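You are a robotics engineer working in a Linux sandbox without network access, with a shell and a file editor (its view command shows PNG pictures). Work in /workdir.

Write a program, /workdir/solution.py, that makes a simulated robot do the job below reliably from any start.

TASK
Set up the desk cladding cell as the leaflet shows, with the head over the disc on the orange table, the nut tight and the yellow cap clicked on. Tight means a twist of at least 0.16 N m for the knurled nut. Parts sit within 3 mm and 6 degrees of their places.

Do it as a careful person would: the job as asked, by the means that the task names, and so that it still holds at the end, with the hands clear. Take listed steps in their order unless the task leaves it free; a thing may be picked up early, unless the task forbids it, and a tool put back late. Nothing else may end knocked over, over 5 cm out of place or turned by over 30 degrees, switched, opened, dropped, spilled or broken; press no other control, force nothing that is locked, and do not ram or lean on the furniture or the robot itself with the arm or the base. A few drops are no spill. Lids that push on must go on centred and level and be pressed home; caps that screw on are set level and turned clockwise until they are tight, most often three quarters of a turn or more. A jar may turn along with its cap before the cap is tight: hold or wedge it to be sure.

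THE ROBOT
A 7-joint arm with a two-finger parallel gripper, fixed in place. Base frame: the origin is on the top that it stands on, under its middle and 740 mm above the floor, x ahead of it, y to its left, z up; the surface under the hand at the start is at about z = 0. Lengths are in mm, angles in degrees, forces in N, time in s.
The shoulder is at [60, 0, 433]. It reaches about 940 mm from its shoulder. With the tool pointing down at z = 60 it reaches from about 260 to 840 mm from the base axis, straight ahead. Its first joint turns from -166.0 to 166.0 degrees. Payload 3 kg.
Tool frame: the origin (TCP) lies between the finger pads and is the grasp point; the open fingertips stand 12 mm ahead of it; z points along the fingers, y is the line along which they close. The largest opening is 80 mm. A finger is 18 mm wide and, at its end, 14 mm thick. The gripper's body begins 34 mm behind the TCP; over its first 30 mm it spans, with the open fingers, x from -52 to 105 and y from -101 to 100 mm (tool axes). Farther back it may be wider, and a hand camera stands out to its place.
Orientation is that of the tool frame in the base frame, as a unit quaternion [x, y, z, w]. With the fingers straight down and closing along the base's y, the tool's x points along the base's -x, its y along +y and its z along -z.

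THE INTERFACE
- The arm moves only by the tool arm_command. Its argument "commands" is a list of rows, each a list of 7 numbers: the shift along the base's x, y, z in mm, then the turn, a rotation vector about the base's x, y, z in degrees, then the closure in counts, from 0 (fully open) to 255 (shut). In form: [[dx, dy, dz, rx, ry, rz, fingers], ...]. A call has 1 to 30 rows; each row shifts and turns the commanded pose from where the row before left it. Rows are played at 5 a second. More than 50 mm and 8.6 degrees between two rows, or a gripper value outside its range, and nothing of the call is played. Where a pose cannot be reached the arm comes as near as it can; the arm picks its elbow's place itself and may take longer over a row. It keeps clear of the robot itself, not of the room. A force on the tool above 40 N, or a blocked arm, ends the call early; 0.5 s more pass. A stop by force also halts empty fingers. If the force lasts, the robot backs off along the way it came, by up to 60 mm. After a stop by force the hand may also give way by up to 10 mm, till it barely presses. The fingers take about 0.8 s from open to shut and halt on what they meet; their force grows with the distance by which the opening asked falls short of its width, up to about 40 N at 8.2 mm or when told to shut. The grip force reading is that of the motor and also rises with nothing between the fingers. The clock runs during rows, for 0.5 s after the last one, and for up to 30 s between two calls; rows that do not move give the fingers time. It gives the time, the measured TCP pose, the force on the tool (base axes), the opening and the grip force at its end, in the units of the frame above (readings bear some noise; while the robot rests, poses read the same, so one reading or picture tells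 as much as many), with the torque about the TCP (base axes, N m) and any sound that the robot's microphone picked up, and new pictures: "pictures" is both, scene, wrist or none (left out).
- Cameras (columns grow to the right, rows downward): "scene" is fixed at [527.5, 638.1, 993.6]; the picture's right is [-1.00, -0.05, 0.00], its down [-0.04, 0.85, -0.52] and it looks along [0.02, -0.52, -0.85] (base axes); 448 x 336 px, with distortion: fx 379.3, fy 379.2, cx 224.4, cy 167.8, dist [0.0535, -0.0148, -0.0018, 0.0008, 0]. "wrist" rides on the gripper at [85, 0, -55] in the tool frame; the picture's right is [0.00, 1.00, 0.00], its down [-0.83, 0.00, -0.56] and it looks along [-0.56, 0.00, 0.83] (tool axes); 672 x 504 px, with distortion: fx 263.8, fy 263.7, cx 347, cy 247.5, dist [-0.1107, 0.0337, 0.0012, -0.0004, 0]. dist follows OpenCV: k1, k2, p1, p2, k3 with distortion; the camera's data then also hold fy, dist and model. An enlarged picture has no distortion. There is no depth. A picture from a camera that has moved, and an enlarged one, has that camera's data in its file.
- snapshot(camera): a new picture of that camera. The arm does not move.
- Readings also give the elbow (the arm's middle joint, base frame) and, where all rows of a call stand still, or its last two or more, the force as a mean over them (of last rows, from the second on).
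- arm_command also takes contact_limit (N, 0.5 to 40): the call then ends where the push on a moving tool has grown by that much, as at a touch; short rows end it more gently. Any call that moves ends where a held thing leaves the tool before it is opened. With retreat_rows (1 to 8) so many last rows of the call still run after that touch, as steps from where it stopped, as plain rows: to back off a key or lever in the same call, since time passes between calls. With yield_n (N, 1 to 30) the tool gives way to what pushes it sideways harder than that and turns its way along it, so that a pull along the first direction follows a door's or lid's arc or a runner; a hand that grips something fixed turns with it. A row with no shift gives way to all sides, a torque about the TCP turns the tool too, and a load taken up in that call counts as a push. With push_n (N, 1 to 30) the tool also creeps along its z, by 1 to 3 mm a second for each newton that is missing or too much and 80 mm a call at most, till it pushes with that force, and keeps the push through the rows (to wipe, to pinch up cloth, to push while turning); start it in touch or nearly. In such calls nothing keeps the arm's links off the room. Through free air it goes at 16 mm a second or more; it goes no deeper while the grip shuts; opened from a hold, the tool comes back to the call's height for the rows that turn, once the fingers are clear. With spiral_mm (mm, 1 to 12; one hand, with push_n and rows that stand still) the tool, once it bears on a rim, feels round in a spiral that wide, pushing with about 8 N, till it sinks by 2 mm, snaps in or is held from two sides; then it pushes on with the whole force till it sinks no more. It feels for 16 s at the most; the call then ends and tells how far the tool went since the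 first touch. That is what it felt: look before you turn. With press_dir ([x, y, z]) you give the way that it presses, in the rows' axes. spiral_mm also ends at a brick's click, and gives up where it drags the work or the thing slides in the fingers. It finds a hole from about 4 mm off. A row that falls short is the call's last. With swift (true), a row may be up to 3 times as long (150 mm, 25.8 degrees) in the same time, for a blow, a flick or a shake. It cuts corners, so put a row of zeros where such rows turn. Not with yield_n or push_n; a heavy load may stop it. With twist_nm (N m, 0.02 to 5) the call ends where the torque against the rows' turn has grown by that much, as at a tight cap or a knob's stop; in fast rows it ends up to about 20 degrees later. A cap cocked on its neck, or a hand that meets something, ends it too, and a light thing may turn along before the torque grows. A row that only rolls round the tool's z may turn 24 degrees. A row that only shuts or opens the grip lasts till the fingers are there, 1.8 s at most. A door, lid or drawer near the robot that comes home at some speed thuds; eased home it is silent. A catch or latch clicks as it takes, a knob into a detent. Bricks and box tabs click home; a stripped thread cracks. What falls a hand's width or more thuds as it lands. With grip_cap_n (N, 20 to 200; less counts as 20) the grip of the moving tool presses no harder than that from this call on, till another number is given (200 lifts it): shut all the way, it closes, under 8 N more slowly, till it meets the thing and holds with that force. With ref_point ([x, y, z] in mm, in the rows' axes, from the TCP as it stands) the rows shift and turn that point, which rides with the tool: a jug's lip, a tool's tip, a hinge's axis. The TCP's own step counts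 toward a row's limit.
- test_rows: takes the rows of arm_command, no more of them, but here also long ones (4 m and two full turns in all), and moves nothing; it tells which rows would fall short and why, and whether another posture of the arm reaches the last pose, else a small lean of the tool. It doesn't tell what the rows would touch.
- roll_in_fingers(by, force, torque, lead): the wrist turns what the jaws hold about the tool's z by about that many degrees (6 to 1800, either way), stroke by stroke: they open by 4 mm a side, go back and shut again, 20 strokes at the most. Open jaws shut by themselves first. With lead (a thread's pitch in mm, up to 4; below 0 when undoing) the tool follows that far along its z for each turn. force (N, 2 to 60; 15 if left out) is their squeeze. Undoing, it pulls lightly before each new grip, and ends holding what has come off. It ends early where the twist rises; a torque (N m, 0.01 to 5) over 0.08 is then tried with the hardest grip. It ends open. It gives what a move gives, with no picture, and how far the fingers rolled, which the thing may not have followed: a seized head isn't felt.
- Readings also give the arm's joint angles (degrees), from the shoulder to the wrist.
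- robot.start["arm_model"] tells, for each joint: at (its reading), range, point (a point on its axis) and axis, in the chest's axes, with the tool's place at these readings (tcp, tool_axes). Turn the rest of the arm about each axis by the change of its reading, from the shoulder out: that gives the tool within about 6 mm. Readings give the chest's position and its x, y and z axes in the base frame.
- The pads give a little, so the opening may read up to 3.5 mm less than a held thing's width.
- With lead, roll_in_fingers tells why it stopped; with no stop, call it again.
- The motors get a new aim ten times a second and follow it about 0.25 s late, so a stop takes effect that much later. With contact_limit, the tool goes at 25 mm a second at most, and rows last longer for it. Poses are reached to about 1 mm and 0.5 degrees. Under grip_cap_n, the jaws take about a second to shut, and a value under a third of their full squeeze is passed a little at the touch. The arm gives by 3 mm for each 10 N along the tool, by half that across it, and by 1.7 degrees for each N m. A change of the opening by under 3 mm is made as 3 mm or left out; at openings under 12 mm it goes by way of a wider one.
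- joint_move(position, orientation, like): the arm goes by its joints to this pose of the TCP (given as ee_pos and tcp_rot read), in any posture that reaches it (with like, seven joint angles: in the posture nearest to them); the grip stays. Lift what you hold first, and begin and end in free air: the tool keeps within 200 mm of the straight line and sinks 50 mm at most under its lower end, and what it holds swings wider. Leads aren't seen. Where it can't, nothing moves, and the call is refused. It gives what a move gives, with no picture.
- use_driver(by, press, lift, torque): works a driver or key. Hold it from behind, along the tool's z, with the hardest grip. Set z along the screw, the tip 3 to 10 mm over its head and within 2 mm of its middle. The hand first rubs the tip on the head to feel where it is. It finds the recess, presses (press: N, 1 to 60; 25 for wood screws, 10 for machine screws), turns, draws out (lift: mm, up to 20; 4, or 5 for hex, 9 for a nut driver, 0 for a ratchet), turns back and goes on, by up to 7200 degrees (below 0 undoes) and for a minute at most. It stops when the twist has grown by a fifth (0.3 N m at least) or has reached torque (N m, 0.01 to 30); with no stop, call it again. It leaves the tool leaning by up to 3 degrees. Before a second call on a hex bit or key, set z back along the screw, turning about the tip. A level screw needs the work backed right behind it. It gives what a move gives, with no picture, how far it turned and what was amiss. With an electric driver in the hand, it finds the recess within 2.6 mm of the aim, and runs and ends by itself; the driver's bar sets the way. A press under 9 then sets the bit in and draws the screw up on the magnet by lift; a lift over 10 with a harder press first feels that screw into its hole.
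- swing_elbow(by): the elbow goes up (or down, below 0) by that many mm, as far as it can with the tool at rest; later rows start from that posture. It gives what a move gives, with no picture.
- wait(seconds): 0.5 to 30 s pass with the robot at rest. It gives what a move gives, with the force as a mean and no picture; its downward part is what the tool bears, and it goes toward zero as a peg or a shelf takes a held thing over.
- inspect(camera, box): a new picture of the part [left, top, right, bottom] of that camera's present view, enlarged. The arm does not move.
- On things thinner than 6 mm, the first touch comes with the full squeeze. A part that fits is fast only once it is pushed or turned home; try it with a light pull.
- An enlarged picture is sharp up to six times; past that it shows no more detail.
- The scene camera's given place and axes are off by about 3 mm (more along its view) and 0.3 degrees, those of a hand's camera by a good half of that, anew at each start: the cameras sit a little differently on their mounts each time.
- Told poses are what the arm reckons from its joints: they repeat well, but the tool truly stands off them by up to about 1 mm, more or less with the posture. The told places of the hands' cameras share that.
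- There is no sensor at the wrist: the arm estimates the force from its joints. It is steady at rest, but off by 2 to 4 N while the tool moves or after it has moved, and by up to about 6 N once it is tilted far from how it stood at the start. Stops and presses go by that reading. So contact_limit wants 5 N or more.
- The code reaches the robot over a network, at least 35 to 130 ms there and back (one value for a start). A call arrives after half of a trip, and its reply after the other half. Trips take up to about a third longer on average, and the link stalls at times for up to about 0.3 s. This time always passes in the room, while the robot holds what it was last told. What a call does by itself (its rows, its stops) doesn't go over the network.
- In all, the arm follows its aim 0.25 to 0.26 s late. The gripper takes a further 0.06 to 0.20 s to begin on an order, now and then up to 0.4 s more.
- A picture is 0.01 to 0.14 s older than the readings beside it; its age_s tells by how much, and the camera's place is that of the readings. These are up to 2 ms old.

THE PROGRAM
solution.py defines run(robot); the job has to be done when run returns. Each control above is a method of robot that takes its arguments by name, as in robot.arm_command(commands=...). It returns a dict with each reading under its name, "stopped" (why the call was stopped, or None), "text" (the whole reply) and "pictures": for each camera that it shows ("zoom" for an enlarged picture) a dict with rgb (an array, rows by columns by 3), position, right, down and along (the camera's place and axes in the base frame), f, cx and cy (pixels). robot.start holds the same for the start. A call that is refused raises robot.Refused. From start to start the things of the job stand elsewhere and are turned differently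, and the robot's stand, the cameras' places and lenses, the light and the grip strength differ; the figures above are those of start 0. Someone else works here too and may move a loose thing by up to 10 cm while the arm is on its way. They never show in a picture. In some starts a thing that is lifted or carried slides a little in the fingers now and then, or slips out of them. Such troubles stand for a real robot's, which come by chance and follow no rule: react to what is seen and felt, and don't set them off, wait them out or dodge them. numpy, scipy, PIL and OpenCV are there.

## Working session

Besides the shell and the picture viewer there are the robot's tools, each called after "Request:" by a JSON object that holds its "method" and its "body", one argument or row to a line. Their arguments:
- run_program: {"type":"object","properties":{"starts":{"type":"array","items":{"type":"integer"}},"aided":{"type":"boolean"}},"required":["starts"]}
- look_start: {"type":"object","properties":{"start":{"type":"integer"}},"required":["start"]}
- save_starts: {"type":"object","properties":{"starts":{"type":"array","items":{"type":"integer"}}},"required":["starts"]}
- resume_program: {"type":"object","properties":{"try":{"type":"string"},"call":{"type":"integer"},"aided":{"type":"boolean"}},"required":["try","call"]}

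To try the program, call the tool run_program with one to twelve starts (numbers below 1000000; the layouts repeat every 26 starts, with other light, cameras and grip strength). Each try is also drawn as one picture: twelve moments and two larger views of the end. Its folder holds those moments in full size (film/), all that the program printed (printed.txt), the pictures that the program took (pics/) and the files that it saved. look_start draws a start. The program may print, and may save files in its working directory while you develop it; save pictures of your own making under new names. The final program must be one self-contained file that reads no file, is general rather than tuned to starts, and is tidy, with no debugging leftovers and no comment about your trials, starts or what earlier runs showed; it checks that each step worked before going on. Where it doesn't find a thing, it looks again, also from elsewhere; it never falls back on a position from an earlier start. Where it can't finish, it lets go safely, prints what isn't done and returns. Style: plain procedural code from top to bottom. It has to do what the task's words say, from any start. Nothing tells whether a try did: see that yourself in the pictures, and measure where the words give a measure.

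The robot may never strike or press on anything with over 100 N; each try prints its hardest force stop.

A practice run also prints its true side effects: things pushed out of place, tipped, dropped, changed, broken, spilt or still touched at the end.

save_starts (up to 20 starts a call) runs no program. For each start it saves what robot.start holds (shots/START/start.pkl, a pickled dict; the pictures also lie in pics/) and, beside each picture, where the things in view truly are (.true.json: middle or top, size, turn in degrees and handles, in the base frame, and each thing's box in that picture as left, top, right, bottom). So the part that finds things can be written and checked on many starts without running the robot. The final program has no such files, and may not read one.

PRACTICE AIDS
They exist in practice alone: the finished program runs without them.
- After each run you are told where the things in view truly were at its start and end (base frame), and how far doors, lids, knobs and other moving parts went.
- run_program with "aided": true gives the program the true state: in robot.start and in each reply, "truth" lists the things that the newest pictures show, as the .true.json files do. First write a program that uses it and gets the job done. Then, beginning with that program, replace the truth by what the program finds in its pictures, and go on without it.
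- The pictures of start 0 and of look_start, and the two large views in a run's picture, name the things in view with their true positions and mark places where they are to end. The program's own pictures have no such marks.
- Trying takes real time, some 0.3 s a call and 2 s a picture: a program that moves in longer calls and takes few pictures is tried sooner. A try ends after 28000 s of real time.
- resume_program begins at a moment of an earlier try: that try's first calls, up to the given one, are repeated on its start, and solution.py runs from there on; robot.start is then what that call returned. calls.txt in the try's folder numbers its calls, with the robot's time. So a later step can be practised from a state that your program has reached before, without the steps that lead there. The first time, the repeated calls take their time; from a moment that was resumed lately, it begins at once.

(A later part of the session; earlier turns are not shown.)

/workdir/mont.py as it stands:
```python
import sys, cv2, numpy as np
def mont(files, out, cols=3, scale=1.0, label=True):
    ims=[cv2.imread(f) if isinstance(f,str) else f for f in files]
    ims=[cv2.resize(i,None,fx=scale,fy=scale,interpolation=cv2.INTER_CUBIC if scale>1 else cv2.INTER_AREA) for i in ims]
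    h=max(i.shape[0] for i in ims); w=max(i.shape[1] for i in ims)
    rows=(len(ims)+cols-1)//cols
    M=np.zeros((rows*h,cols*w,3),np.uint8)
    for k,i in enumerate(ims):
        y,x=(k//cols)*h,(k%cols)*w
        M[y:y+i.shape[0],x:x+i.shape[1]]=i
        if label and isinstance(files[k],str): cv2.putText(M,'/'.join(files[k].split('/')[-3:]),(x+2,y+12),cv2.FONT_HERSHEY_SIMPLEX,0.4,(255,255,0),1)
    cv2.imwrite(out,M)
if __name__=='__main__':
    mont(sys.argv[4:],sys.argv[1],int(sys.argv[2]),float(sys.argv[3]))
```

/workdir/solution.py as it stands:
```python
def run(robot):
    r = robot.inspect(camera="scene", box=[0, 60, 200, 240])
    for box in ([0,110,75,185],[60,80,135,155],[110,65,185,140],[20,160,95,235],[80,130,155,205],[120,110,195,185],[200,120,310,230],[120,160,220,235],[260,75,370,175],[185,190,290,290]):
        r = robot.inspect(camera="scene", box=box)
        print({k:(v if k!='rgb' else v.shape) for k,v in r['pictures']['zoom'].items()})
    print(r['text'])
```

View /workdir/tmp/m.png

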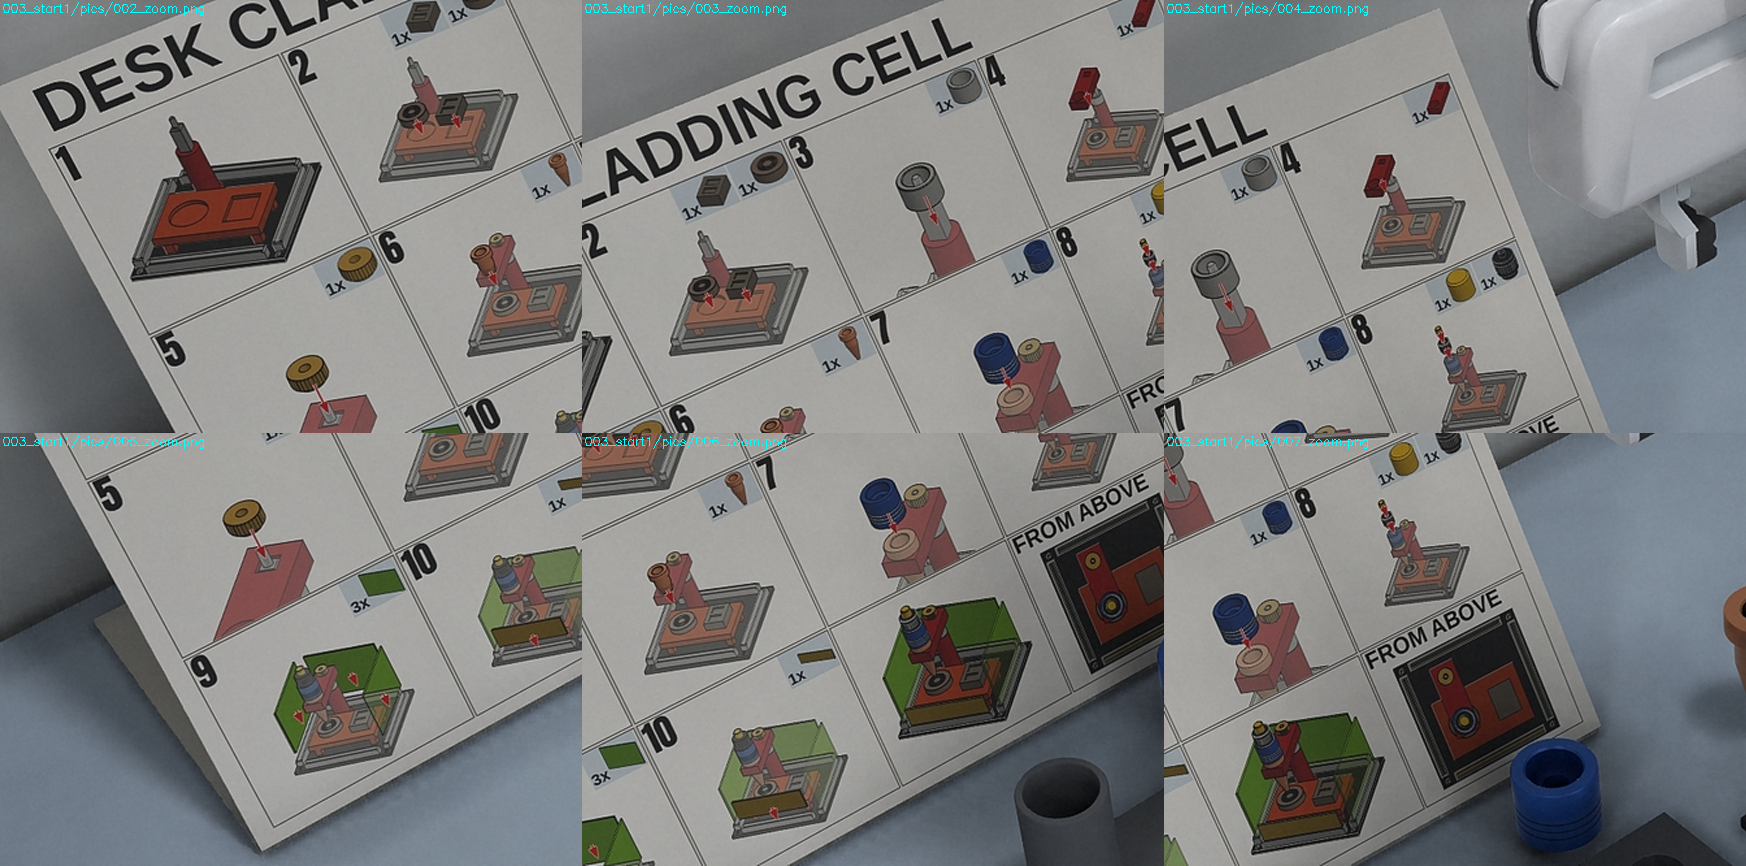

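View /workdir/tmp/m2.png

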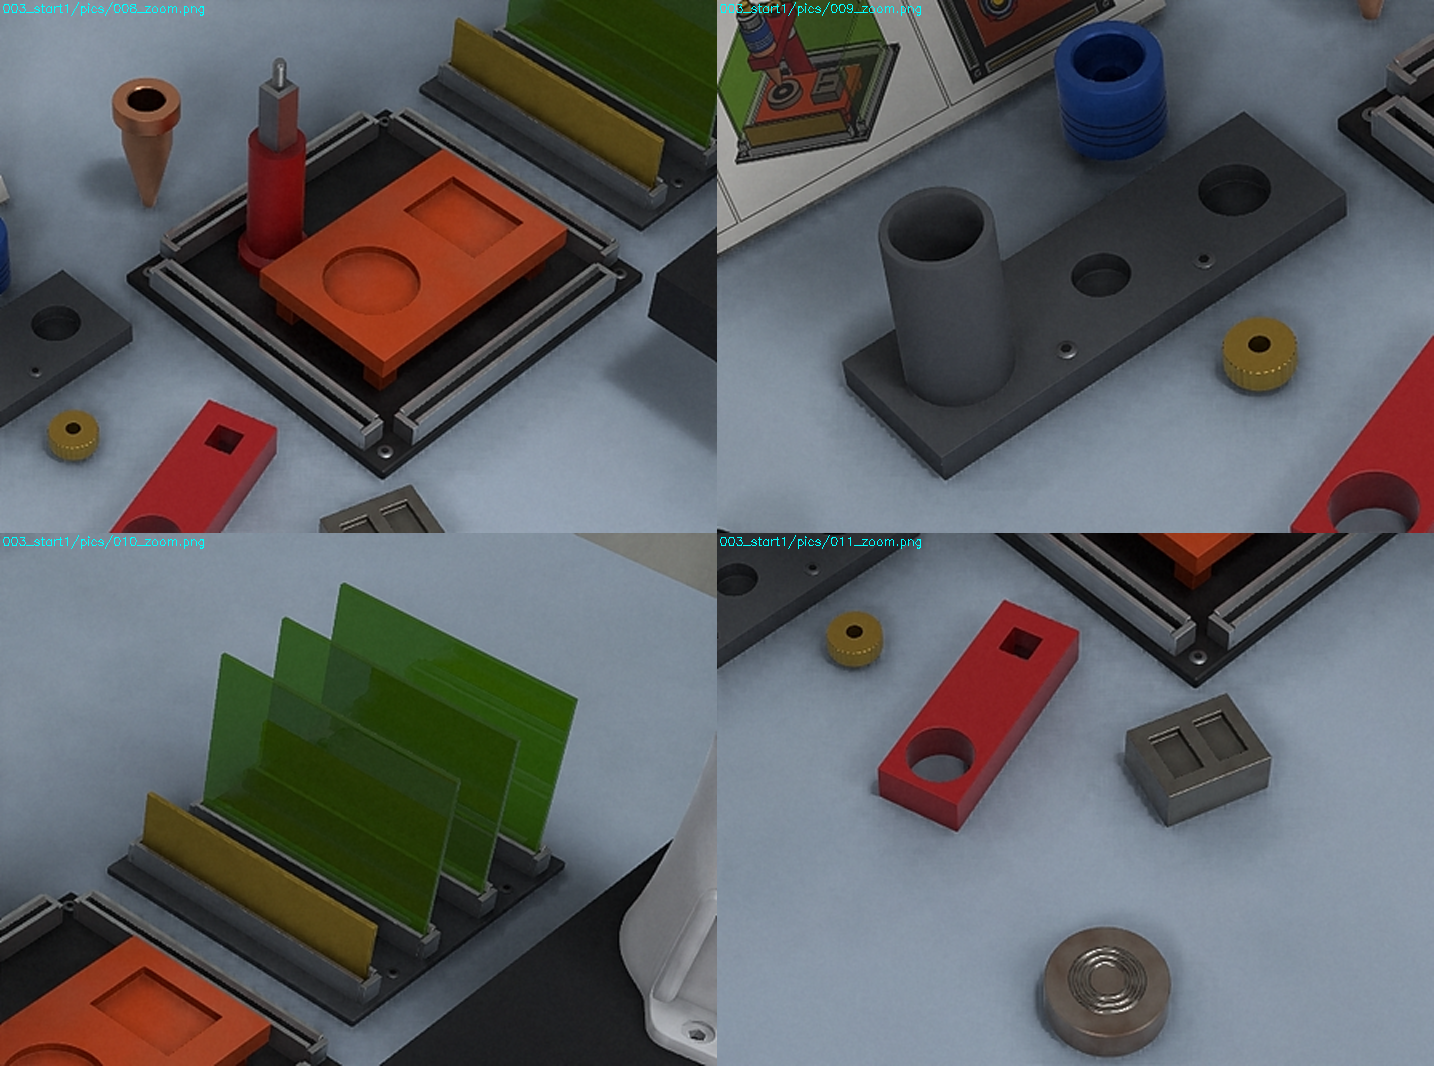

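View /workdir/runs/003_start1/film.png

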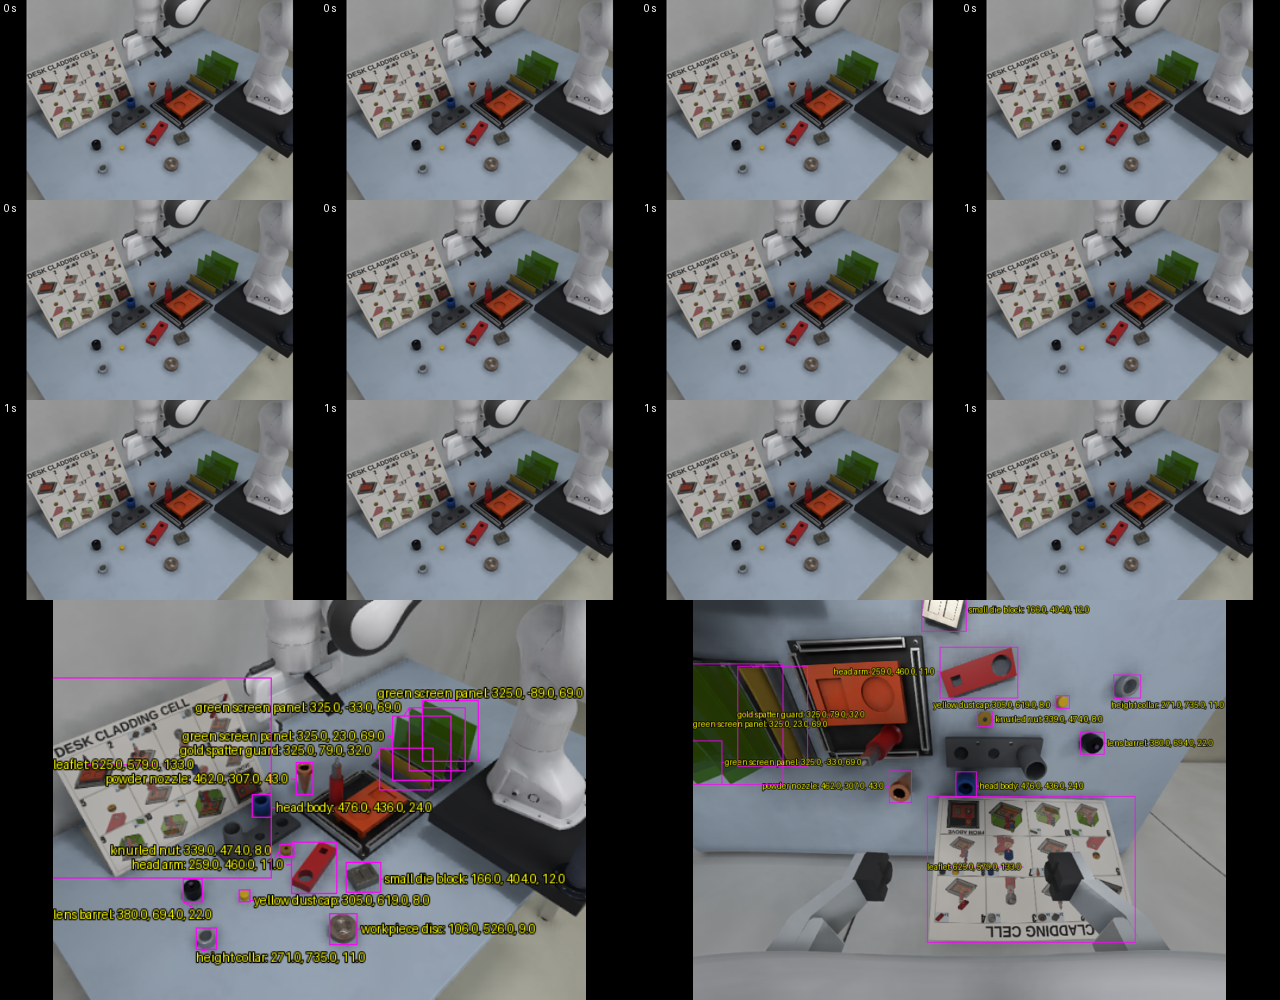

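```bash
cd /workdir; python3 mont.py tmp/m.png 4 1.0 $(for i in 0 1 2 3 4 5 6 7 8 9 10 11; do echo shots/$i/pics/000_scene.png; done); python3 mont.py tmp/m2.png 4 1.0 $(for i in 12 13 14 15 16 17 18 19; do echo shots/$i/pics/000_scene.png; done)
python3 - <<'EOF'
import json,glob,pickle
for i in range(20):
    t=json.load(open(f'/workdir/shots/{i}/pics/000_scene.true.json'))
    s=pickle.load(open(f'/workdir/shots/{i}/start.pkl','rb'))
    print(i, s['ee_pos'], s['tcp_rot'], s['chest position'], s['joint angles'], s['pictures']['scene']['position'], s['pictures']['wrist']['f'], s['pictures']['wrist']['rgb'].shape)
    print('    ', ' '.join(f"{x['name'].split()[-1][:4]}{[int(v) for v in x['centre']]}" for x in t['things']).replace(', ',','))
EOF
```

```text
0 [483.7, -152.7, 410.3] [-0.001, 1.0, -0.001, 0.001] [-0.1, -0.1, 432.8] [-2.0, -16.1, -17.2, 138.7, -5.6, 56.7, -15.5] [527.5 638.1 993.6] 263.8 (504, 672, 3)
     disc[571,160,9] bloc[788,310,12] coll[670,-109,11] arm[667,284,11] nozz[588,-25,43] body[483,335,24] barr[663,83,26] pane[277,-182,69] pane[238,-222,69] pane[317,-143,69] guar[356,-103,32] nut[580,247,8] cap[367,295,8]
1 [324.8, 441.5, 365.8] [0.0, 1.0, 0.0, 0.0] [0.1, -0.0, 432.8] [57.8, -1.0, 1.2, 130.0, 0.0, 51.0, 59.0] [-263.6  934.1  874.5] 263.8 (504, 672, 3)
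     disc[106,526,9] bloc[166,404,12] coll[271,735,11] arm[259,460,11] nozz[462,307,43] body[476,436,24] barr[380,694,22] pane[325,-33,69] pane[325,-89,69] pane[325,23,69] guar[325,79,32] nut[339,474,8] cap[305,619,8] leaf[625,579,133]
2 [397.5, -277.5, 417.8] [0.0, 1.0, 0.0, 0.001] [0.1, -0.1, 433.1] [5.4, -24.8, -42.1, 139.7, -18.8, 60.5, -24.4] [1094.9    7.8  773.1] 263.8 (504, 672, 3)
     disc[402,-166,9] bloc[574,-287,12] coll[693,-389,11] arm[692,-130,11] nozz[498,-250,43] body[565,-487,24] barr[437,-319,22] pane[-33,-325,69] pane[-89,-325,69] pane[23,-325,69] guar[79,-325,32] nut[648,-251,8] cap[550,-158,8]
3 [464.2, -282.1, 333.6] [0.0, 1.0, 0.0, 0.0] [0.0, 0.2, 432.9] [-34.8, -1.6, -0.1, 136.2, 0.0, 45.4, -34.9] [1187.9  294.9 1243.1] 263.8 (504, 672, 3)
     disc[555,-174,9] bloc[667,-84,12] coll[731,-162,11] arm[428,-120,11] nozz[539,-283,43] body[328,-430,24] barr[867,-267,22] pane[117,-275,69] pane[61,-275,69] pane[173,-275,69] guar[229,-275,32] nut[717,-251,8] cap[653,-233,8]
4 [348.8, 381.6, 360.9] [0.001, 1.0, 0.001, 0.0] [-0.0, -0.2, 433.0] [49.6, -6.6, 3.3, 137.4, 0.5, 49.1, 52.6] [ -28.6  906.9 1001.8] 263.8 (504, 672, 3)
     disc[305,498,9] bloc[477,367,12] coll[125,364,11] arm[282,659,11] nozz[359,629,13] body[38,522,24] barr[192,567,22] pane[325,67,69] pane[325,11,69] pane[325,123,69] guar[325,179,32] nut[471,550,8] cap[137,635,8]
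5 [115.3, 388.4, 319.6] [-0.001, 1.0, 0.0, 0.0] [-0.1, 0.3, 433.0] [78.5, -16.8, 3.6, 155.3, 1.5, 41.5, 80.7] [ 49.6 995.6 906.4] 263.8 (504, 672, 3)
     disc[349,721,9] bloc[251,421,12] coll[419,654,11] arm[284,589,11] nozz[303,426,28] body[86,432,24] barr[523,287,22] pane[325,-33,69] pane[325,-89,69] pane[325,23,69] guar[325,79,32] nut[159,408,8] cap[266,528,8]
6 [400.7, -238.6, 414.2] [0.0, 1.0, 0.0, 0.0] [-0.1, -0.1, 433.3] [-10.4, -23.7, -23.4, 143.9, -10.9, 58.5, -26.3] [644.7 871.3 827.3] 263.8 (504, 672, 3)
     disc[670,390,9] bloc[747,307,12] coll[330,83,11] arm[664,-21,11] nozz[537,261,43] body[554,-137,24] barr[620,155,22] pane[313,-147,69] pane[273,-187,69] pane[352,-107,69] guar[392,-68,32] nut[572,194,8] cap[713,249,8]
7 [506.6, 199.1, 408.6] [0.0, 1.0, 0.0, 0.0] [-0.0, 0.2, 433.0] [20.3, -8.5, 3.6, 131.8, 0.6, 56.7, 23.6] [-194.5   51.1  946.5] 263.8 (504, 672, 3)
     disc[395,307,9] bloc[285,51,12] coll[271,240,11] arm[39,431,11] nozz[120,273,43] body[406,138,24] barr[370,467,22] pane[833,325,69] pane[889,325,69] pane[777,325,69] guar[721,325,32] nut[195,307,8] cap[144,438,8]
8 [184.9, 351.8, 328.8] [0.0, 1.0, 0.0, 0.0] [-0.0, -0.2, 433.0] [69.6, -21.5, 0.9, 157.9, 0.5, 43.6, 70.1] [ 761.5 1021.   687.1] 263.8 (504, 672, 3)
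     disc[655,485,9] bloc[644,303,12] coll[422,330,11] arm[737,245,11] nozz[672,46,43] body[824,154,24] barr[411,222,22] pane[348,-112,69] pane[308,-151,69] pane[388,-72,69] guar[427,-32,32] nut[628,9,8] cap[483,301,8]
9 [8.9, 443.1, 346.1] [0.0, 1.0, 0.0, 0.0] [0.1, 0.0, 432.8] [58.1, -13.4, 38.5, 144.0, 11.3, 47.0, 88.1] [ 77.8 969.9 970.5] 263.8 (504, 672, 3)
     disc[247,453,9] bloc[71,638,12] coll[414,254,11] arm[300,765,11] nozz[146,407,43] body[426,547,24] barr[141,642,22] pane[275,17,69] pane[275,-39,69] pane[275,73,69] guar[275,129,32] nut[196,571,8] cap[107,401,8]
10 [482.0, -59.3, 326.9] [0.0, 1.0, 0.0, 0.0] [-0.0, 0.1, 433.0] [3.7, -12.0, -11.9, 148.9, -3.6, 42.9, -5.3] [1173.7 -153.1  769.9] 263.8 (504, 672, 3)
     disc[396,471,9] bloc[568,486,12] coll[142,379,11] arm[266,313,11] nozz[392,180,43] body[68,337,24] barr[478,142,22] pane[833,325,69] pane[889,325,69] pane[777,325,69] guar[721,325,32] nut[389,76,8] cap[253,234,8]
11 [424.9, 234.1, 397.3] [0.0, 1.0, 0.0, 0.0] [0.0, -0.0, 433.0] [30.6, -17.3, 1.9, 142.7, 0.7, 54.7, 32.1] [ 494.3  963.4 1115.6] 263.8 (504, 672, 3)
     disc[750,309,9] bloc[420,329,12] coll[553,-98,11] arm[628,151,11] nozz[738,51,43] body[528,92,24] barr[778,181,22] pane[207,-253,69] pane[167,-293,69] pane[246,-213,69] guar[286,-174,32] nut[548,174,8] cap[432,251,8]
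12 [447.8, 110.7, 311.5] [0.0, 1.0, 0.0, 0.0] [0.0, 0.1, 433.1] [13.2, -13.7, 2.8, 153.7, 1.0, 40.1, 15.1] [ 426.2 1086.   774.9] 263.8 (504, 672, 3)
     disc[402,328,9] bloc[589,442,12] coll[611,2,11] arm[703,297,11] nozz[737,154,43] body[688,497,24] barr[564,190,22] pane[277,-112,69] pane[238,-151,69] pane[317,-72,69] guar[356,-32,32] nut[785,369,8] cap[560,325,8]
13 [-93.9, 476.0, 384.2] [0.0, 1.0, 0.001, 0.001] [0.1, 0.0, 432.8] [45.0, -10.5, 61.6, 131.5, 11.2, 54.0, 99.5] [-121.9 1157.2  670.8] 263.8 (504, 672, 3)
     disc[168,755,9] bloc[458,407,12] coll[152,492,11] arm[325,646,11] nozz[470,502,43] body[245,574,24] barr[313,503,22] pane[325,67,69] pane[325,11,69] pane[325,123,69] guar[325,179,32] nut[329,779,8] cap[403,722,8]
14 [312.0, 240.8, 374.2] [-0.001, 1.0, 0.0, 0.0] [-0.0, -0.1, 433.1] [41.0, -31.8, 2.7, 158.5, 1.8, 53.2, 42.2] [ 872.5 1021.6  992.6] 263.8 (504, 672, 3)
     disc[582,191,9] bloc[509,-122,12] coll[672,285,11] arm[788,280,11] nozz[556,330,43] body[607,394,24] barr[840,235,22] pane[242,-218,69] pane[202,-257,69] pane[281,-178,69] guar[321,-138,32] nut[396,217,8] cap[573,100,8]
15 [441.9, 343.3, 324.7] [0.0, 1.0, 0.0, 0.0] [0.0, 0.1, 433.0] [41.5, 2.5, 0.4, 132.6, 0.0, 44.9, 42.0] [-126.5  944.2  782.8] 263.8 (504, 672, 3)
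     disc[472,122,9] bloc[163,355,12] coll[93,404,11] arm[312,654,11] nozz[237,449,43] body[480,530,24] barr[490,261,22] pane[325,-33,69] pane[325,-89,69] pane[325,23,69] guar[325,79,32] nut[474,606,8] cap[244,468,8] leaf[631,569,133]
16 [476.8, 91.3, 368.2] [0.0, 1.0, 0.0, 0.001] [0.1, -0.0, 433.1] [10.7, -16.1, 1.7, 146.3, 0.6, 49.8, 11.9] [452.6 798.3 906.7] 263.8 (504, 672, 3)
     disc[460,217,9] bloc[555,186,12] coll[809,266,11] arm[598,342,11] nozz[603,104,43] body[577,-129,24] barr[667,241,22] pane[242,-218,69] pane[202,-257,69] pane[281,-178,69] guar[321,-139,32] nut[325,126,8] cap[831,156,8]
17 [486.8, 194.0, 321.3] [0.0, 1.0, 0.0, 0.0] [0.1, -0.2, 433.1] [22.2, -4.1, 2.3, 141.4, 0.3, 42.8, 24.3] [ -86.5 1150.9  774.5] 263.8 (504, 672, 3)
     disc[148,368,9] bloc[28,628,12] coll[108,558,11] arm[302,664,11] nozz[185,501,43] body[277,539,24] barr[519,365,22] pane[325,67,69] pane[325,11,69] pane[325,123,69] guar[325,179,32] nut[174,706,8] cap[361,769,8]
18 [532.0, 35.7, 401.5] [0.001, 1.0, 0.0, 0.0] [-0.2, -0.1, 433.1] [1.7, -10.6, 2.6, 135.3, 0.6, 55.4, 4.0] [1195.    93.   684.2] 263.8 (504, 672, 3)
     disc[774,-277,9] bloc[655,-167,12] coll[515,24,11] arm[754,-58,11] nozz[536,-347,43] body[684,-255,24] barr[536,-103,22] pane[117,-275,69] pane[61,-275,69] pane[173,-275,69] guar[229,-275,32] nut[810,-211,8] cap[778,-334,8]
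19 [321.8, 457.4, 349.9] [0.0, 1.0, 0.0, 0.0] [0.1, 0.2, 432.8] [60.1, 2.2, 0.1, 128.6, 0.0, 49.2, 60.2] [-425.9  955.5  388.4] 263.8 (504, 672, 3)
     disc[420,580,9] bloc[283,306,12] coll[76,309,11] arm[282,480,11] nozz[476,336,43] body[193,339,24] barr[111,400,22] pane[325,-133,69] pane[325,-189,69] pane[325,-77,69] guar[325,-21,32] nut[160,597,8] cap[494,352,8] leaf[624,440,133]
```

View /workdir/tmp/m.png

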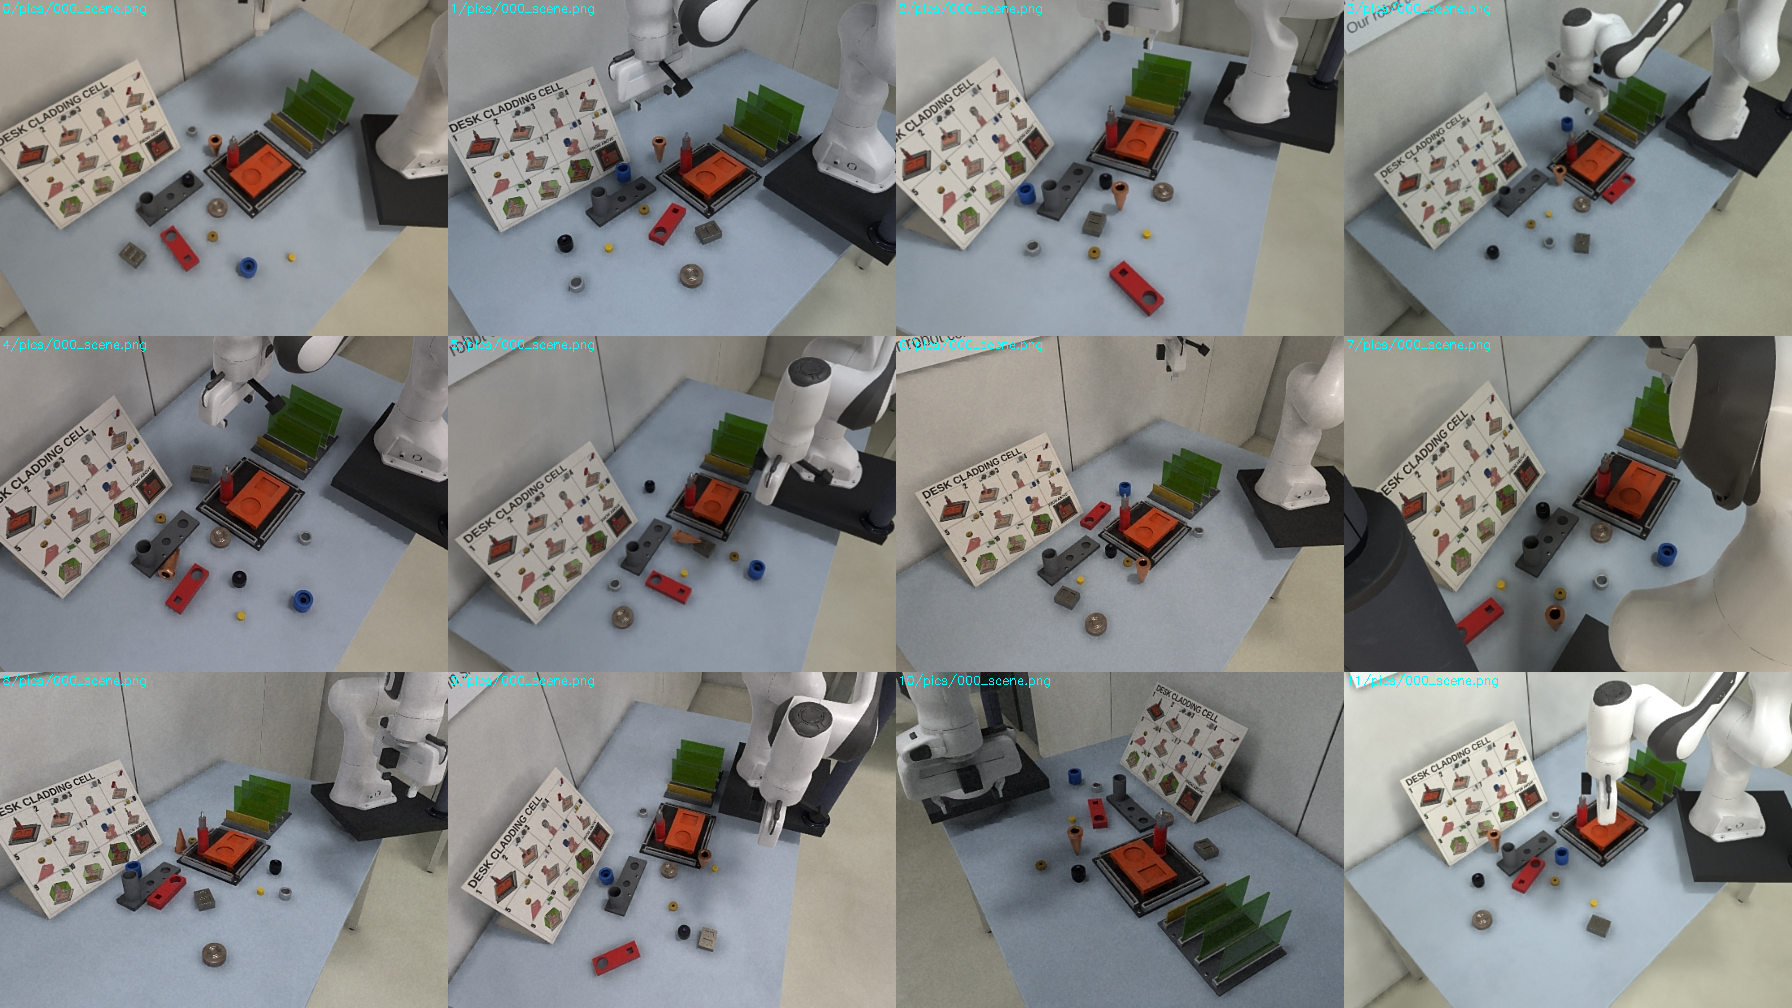

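View /workdir/tmp/m2.png

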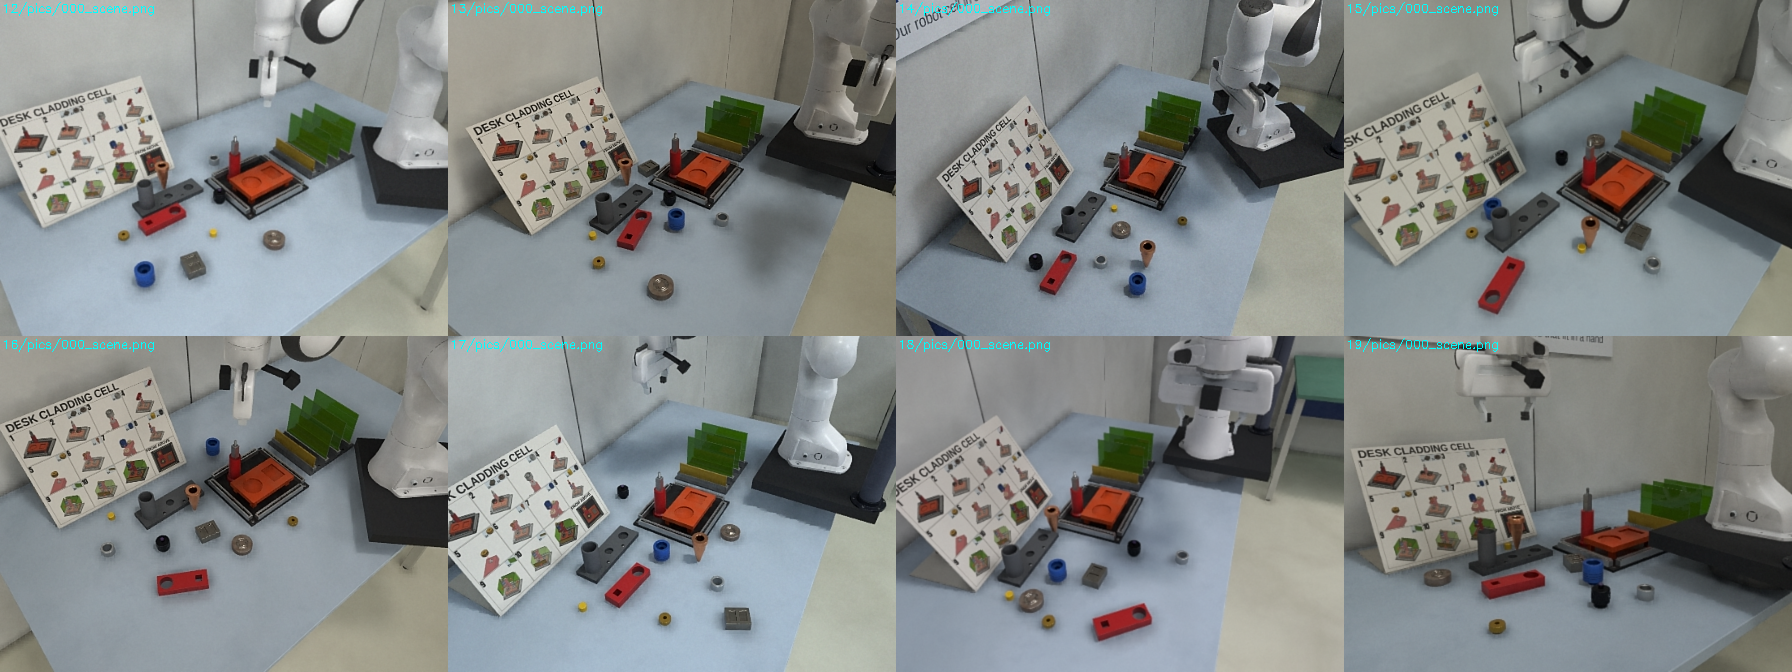

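```bash
cd /workdir; python3 - <<'EOF'
import json,glob,pickle,numpy as np
for i in range(20):
    t=json.load(open(f'/workdir/shots/{i}/pics/000_scene.true.json'))
    s=pickle.load(open(f'/workdir/shots/{i}/start.pkl','rb'))
    print(i, s['arm_model']['point'][0], s['pictures']['scene']['f'], s['pictures']['wrist']['cx'],s['pictures']['wrist']['cy'], s['pictures']['wrist']['dist'][:2], [ (x['name'],x['size'],x['tilt'],x['yaw'],x['foot_top_z']) for x in t['things'] if x['name']!='leaflet' and (x['tilt']!=0 or x['foot_top_z'][0] not in (0,6))], sorted([(int(np.hypot(x['centre'][0]-60,x['centre'][1])),x['name'].split()[-1]) for x in t['things'] if x['name']!='leaflet'])[::6])
print(set((x['name'],tuple(x['size']),tuple(x.keys())) for i in range(20) for x in json.load(open(f'/workdir/shots/{i}/pics/000_scene.true.json'))['things']))
EOF
python3 mont.py tmp/m.png 3 0.9 $(for i in 4 5 7 8 10 15; do echo shots/$i/pics/000_wrist.png; done)
```

```text
0 [60.0, 0.0, 0.0] 379.3 347.0 247.5 [-0.1107  0.0337] [('lens barrel', [36.0, 36.0, 44.0], 0, -135.0, [4.0, 48.0])] [(283, 'panel'), (535, 'disc'), (791, 'block')]
1 [60.0, 0.0, 0.0] 421.4 347.0 247.5 [-0.1107  0.0337] [] [(265, 'panel'), (505, 'nozzle'), (764, 'collar')]
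2 [60.0, 0.0, 0.0] 384.3 347.0 247.5 [-0.1107  0.0337] [] [(325, 'guard'), (504, 'nozzle'), (742, 'collar')]
3 [60.0, 0.0, 0.0] 444.7 347.0 247.5 [-0.1107  0.0337] [] [(275, 'panel'), (524, 'disc'), (850, 'barrel')]
4 [60.0, 0.0, 0.0] 420.6 347.0 247.5 [-0.1107  0.0337] [('powder nozzle', [42.0, 42.0, 86.0], 78, -149.0, [-25.0, 51.0])] [(265, 'panel'), (555, 'block'), (696, 'nozzle')]
5 [60.0, 0.0, 0.0] 352.5 347.0 247.5 [-0.1107  0.0337] [('powder nozzle', [42.0, 42.0, 86.0], 101, 82.0, [-9.0, 66.0])] [(265, 'panel'), (462, 'block'), (776, 'disc')]
6 [60.0, 0.0, 0.0] 346.3 347.0 247.5 [-0.1107  0.0337] [] [(282, 'collar'), (543, 'nozzle'), (752, 'block')]
7 [60.0, 0.0, 0.0] 444.7 347.0 247.5 [-0.1107  0.0337] [] [(230, 'block'), (445, 'cap'), (890, 'panel')]
8 [60.0, 0.0, 0.0] 364.6 347.0 247.5 [-0.1107  0.0337] [('powder nozzle', [42.0, 42.0, 86.0], 180, -137.0, [0.0, 86.0])] [(290, 'panel'), (519, 'cap'), (779, 'body')]
9 [60.0, 0.0, 0.0] 333.9 347.0 247.5 [-0.1107  0.0337] [] [(215, 'panel'), (435, 'collar'), (801, 'arm')]
10 [60.0, 0.0, 0.0] 416.2 347.0 247.5 [-0.1107  0.0337] [] [(303, 'cap'), (441, 'barrel'), (890, 'panel')]
11 [60.0, 0.0, 0.0] 444.7 347.0 247.5 [-0.1107  0.0337] [] [(282, 'panel'), (487, 'block'), (756, 'disc')]
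12 [60.0, 0.0, 0.0] 411.7 347.0 247.5 [-0.1107  0.0337] [] [(233, 'panel'), (551, 'collar'), (813, 'nut')]
13 [60.0, 0.0, 0.0] 356.8 347.0 247.5 [-0.1107  0.0337] [] [(265, 'panel'), (569, 'block'), (824, 'nut')]
14 [60.0, 0.0, 0.0] 444.7 347.0 247.5 [-0.1107  0.0337] [] [(283, 'panel'), (522, 'cap'), (814, 'barrel')]
15 [60.0, 0.0, 0.0] 413.1 347.0 247.5 [-0.1107  0.0337] [] [(265, 'panel'), (429, 'disc'), (733, 'nut')]
16 [60.0, 0.0, 0.0] 400.5 347.0 247.5 [-0.1107  0.0337] [] [(283, 'panel'), (528, 'block'), (794, 'collar')]
17 [60.0, 0.0, 0.0] 383.3 347.0 247.5 [-0.1107  0.0337] [] [(265, 'panel'), (560, 'collar'), (825, 'cap')]
18 [60.0, 0.0, 0.0] 351.0 347.0 247.5 [-0.1107  0.0337] [] [(275, 'panel'), (589, 'nozzle'), (791, 'cap')]
19 [60.0, 0.0, 0.0] 444.7 347.0 247.5 [-0.1107  0.0337] [] [(265, 'guard'), (378, 'block'), (682, 'disc')]
{('small die block', (44.0, 56.0, 24.0), ('name', 'centre', 'size', 'yaw', 'tilt', 'foot_top_z', 'box')), ('gold spatter guard', (170.0, 4.0, 52.0), ('name', 'centre', 'size', 'yaw', 'tilt', 'foot_top_z', 'box')), ('green screen panel', (170.0, 4.0, 125.0), ('name', 'centre', 'size', 'yaw', 'tilt', 'foot_top_z', 'box')), ('lens barrel', (36.0, 36.0, 44.0), ('name', 'centre', 'size', 'yaw', 'tilt', 'foot_top_z', 'box')), ('height collar', (34.0, 34.0, 22.0), ('name', 'centre', 'size', 'yaw', 'tilt', 'foot_top_z', 'box')), ('powder nozzle', (42.0, 42.0, 86.0), ('name', 'centre', 'size', 'yaw', 'tilt', 'foot_top_z', 'box')), ('workpiece disc', (56.0, 56.0, 18.0), ('name', 'centre', 'size', 'yaw', 'tilt', 'foot_top_z', 'box')), ('knurled nut', (28.0, 28.0, 15.0), ('name', 'centre', 'size', 'yaw', 'tilt', 'foot_top_z', 'box')), ('small die block', (44.0, 56.0, 24.0), ('name', 'centre', 'size', 'yaw', 'tilt', 'foot_top_z')), ('yellow dust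 cap', (19.0, 19.0, 16.0), ('name', 'centre', 'size', 'yaw', 'tilt', 'foot_top_z', 'box')), ('leaflet', (420.0, 193.0, 265.0), ('name', 'centre', 'size', 'yaw', 'tilt', 'foot_top_z', 'box')), ('head body', (44.0, 44.0, 48.0), ('name', 'centre', 'size', 'yaw', 'tilt', 'foot_top_z', 'box')), ('head arm', (44.0, 124.0, 22.0), ('name', 'centre', 'size', 'yaw', 'tilt', 'foot_top_z', 'box'))}
```

View /workdir/tmp/m.png

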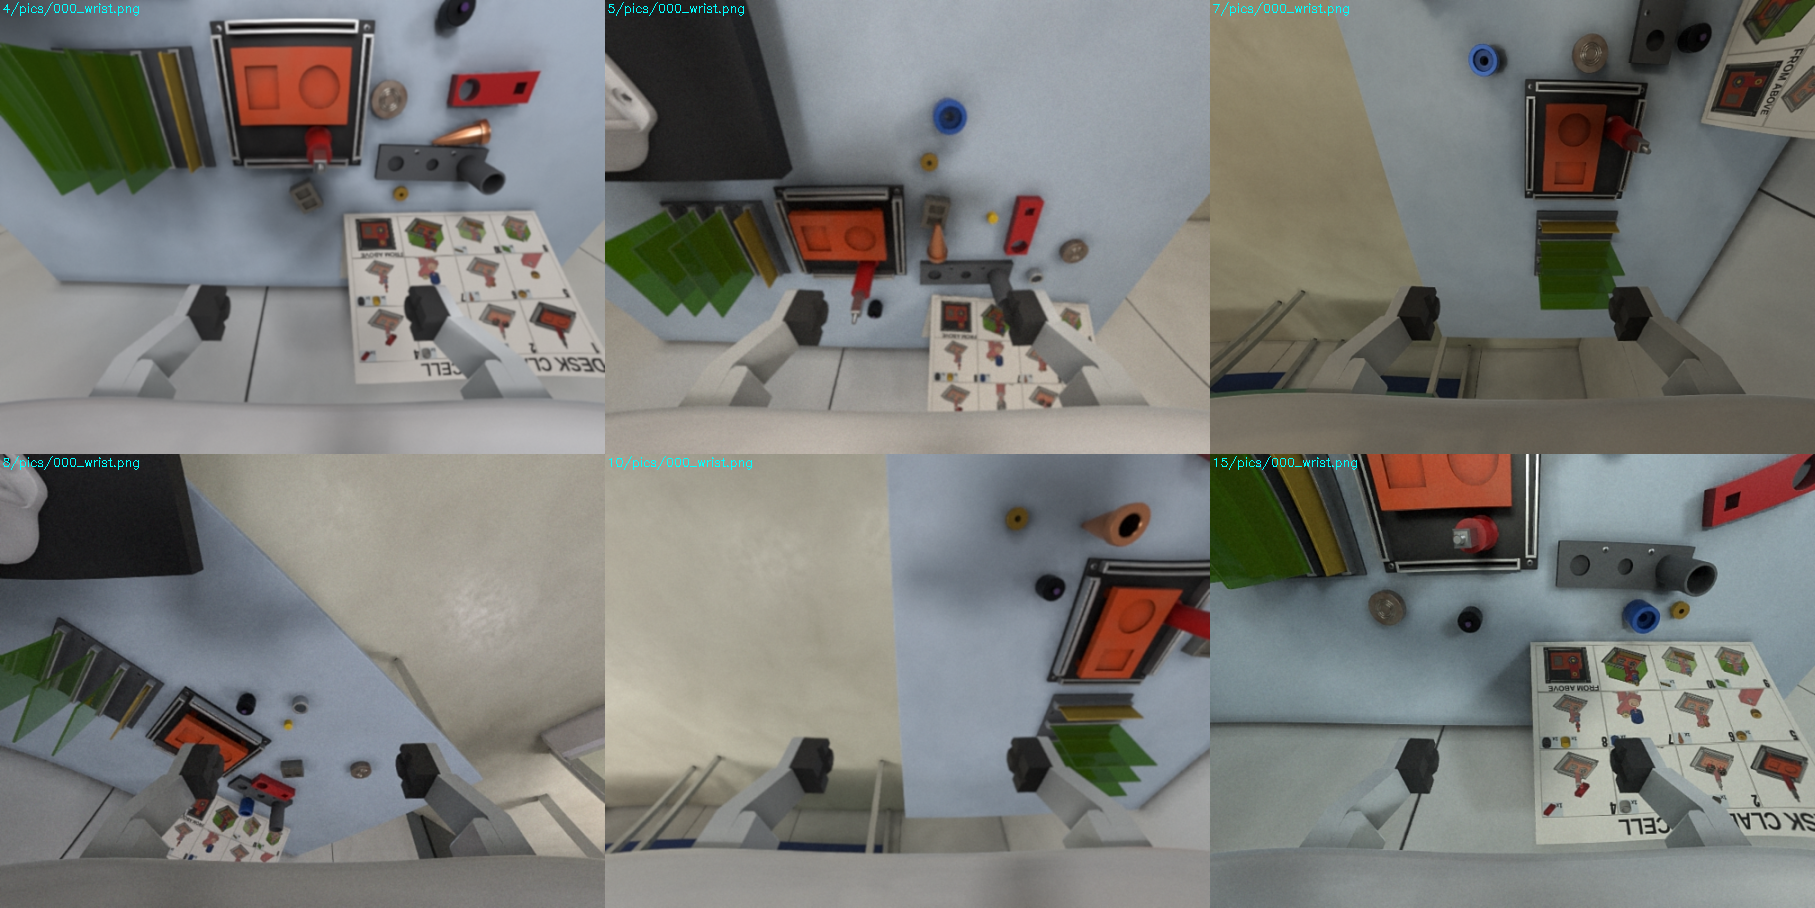

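```bash
cd /workdir; cat > xlib.py <<'EOF'
import numpy as np, cv2, pickle
from scipy.spatial.transform import Rotation as Rot
np.set_printoptions(precision=2, suppress=True, linewidth=200)
class S: pass
def rz(a): return Rot.from_euler('z',a,degrees=True).as_matrix()
def ry(a): return Rot.from_euler('y',a,degrees=True).as_matrix()
def rx(a): return Rot.from_euler('x',a,degrees=True).as_matrix()
DOWN=np.diag([-1.,1,-1])
def down(yaw): return rz(yaw)@DOWN
def init(robot):
    S.robot=robot; S.grip=0; take(robot.start); S.cp=S.p.copy(); S.cR=S.R.copy()
    S.truth={}
    S.n=0
def take(r):
    S.r=r
    if 'ee_pos' in r:
        S.p=np.array(r['ee_pos']); S.R=Rot.from_quat(r['tcp_rot']).as_matrix()
    return r
def brief(r,tag=''):
    print(tag,'t',r['time'],'p',r['ee_pos'],'cmd',S.cp,'rv',Rot.from_matrix(S.R@S.cR.T).as_rotvec(degrees=True),'F',r['force'],'M',r['moment'],'op',r['opening'],r['grip_force'],'q',r['joint angles'],'STOP' if r['stopped'] else '',r['stopped'] or '', [ (k,r[k]) for k in r if 'sound' in k])
def move(p,R=None,step=40,astep=8,grip=None,hold=0,**kw):
    p=np.array(p,float); R=S.cR if R is None else R
    if grip is not None: S.grip=grip
    d=p-S.cp; rv=Rot.from_matrix(R@S.cR.T).as_rotvec(degrees=True)
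    n=max(1,int(np.ceil(max(np.linalg.norm(d)/step,np.linalg.norm(rv)/astep))))
    rows=[[*(d/n),*(rv/n),S.grip]]*n+[[0]*6+[S.grip]]*hold
    rows=[[float(x) for x in r] for r in rows]
    for i in range(0,len(rows),30):
        r=take(S.robot.arm_command(commands=rows[i:i+30],**kw))
        if r['stopped']:
            S.cp=S.p.copy(); S.cR=S.R.copy(); return r
    S.cp=p; S.cR=R
    return r
def project(c,P):
    d=np.atleast_2d(P)-c['position']; x=d@c['right']/(d@c['along']); y=d@c['down']/(d@c['along'])
    if 'dist' in c:
        k1,k2,p1,p2,k3=c['dist']; r2=x*x+y*y; g=1+k1*r2+k2*r2*r2
        x,y=x*g+2*p1*x*y+p2*(r2+2*x*x),y*g+p1*(r2+2*y*y)+2*p2*x*y
    return np.stack([c['cx']+c['f']*x,c['cy']+c.get('fy',c['f'])*y],1)
def wrist_cam():
    c=dict(S.robot.start['pictures']['wrist']); R0=Rot.from_quat(S.robot.start['tcp_rot']).as_matrix(); T=S.R@R0.T
    c['position']=S.p+T@(c['position']-np.array(S.robot.start['ee_pos']))
    for k in('right','down','along'): c[k]=T@c[k]
    return c
def zoom(P,size,cam='wrist'):
    c=wrist_cam() if cam=='wrist' else S.robot.start['pictures']['scene']
    H,W=c['rgb'].shape[:2]
    u=project(c,np.array(P,float))[0]; h=max(size/2*c['f']/((np.array(P)-c['position'])@c['along']),H/12); w=h*W/H
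    w=min(w,W/2);h=min(h,H/2)
    u=np.clip(u,[w,h],[W-w,H-h])
    return S.robot.inspect(camera=cam,box=[int(u[0]-w),int(u[1]-h),int(u[0]+w),int(u[1]+h)])
CAM=np.array([85.,0,-55])
def truth(r):
    out={}
    for t in (r['truth']['things'] if isinstance(r['truth'],dict) else r['truth']): out.setdefault(t['name'],[]).append(t)
    return out
EOF
cat > build.sh <<'EOF'
#!/bin/bash
cat xlib.py "$1" > solution.py
EOF
chmod +x build.sh
cat > e1.py <<'EOF'
def run(robot):
    init(robot)
    T=truth(robot.start)
    print(robot.start['truth'] if len(str(robot.start['truth']))<300 else str(robot.start['truth'])[:300])
    def nadir(P,h,size,yaw=0):
        R=down(yaw); P=np.array(P,float)
        p=np.array([P[0],P[1],h])-R@CAM
        brief(move(p,R,hold=2))
        r=zoom(P,size); print({k:(v if k!='rgb' else v.shape) for k,v in r['pictures']['zoom'].items()})
    def obl(P,h,size,yaw=0,tilt=0):
        R=rz(yaw)@ry(-tilt)@DOWN; P=np.array(P,float)
        a=R@np.array([-0.5638,0,0.8259])
        c=P-a*(h-P[2])/-a[2]
        brief(move(c-R@CAM,R,hold=2))
        zoom(P,size)
    nadir([325,245,20],420,260)
    for dx,dy in ((-60,-60),(-60,60),(60,60),(60,-60)): zoom([325+dx,245+dy,20],130)
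    obl([390,280,90],300,180,0,20)
    obl([325,245,20],320,200,0,0)
    obl([325,245,20],320,200,90,0)
    obl([390,280,90],300,180,90,20)
    nadir([325,0,20],420,260,0)
    obl([325,0,50],360,260,0,10)
    zoom([240,50,20],100)
    nadir([410,480,20],330,200,60)
    obl([410,480,20],300,200,0,0)
    for n in ('workpiece disc','small die block','height collar','head arm','powder nozzle','head body','lens barrel','knurled nut','yellow dust cap'):
        c=T[n][0]['centre']; yaw=np.degrees(np.arctan2(c[1],c[0]-60))
        nadir(c,300,max(T[n][0]['size'])*1.3,yaw)
        obl(c,280,max(T[n][0]['size'])*1.3,yaw,15)
    print(S.r['text'])
    print(robot.test_rows(commands=[[500,0,0,0,0,0,0]]))
EOF
./build.sh e1.py
```

```text
(no output)
```

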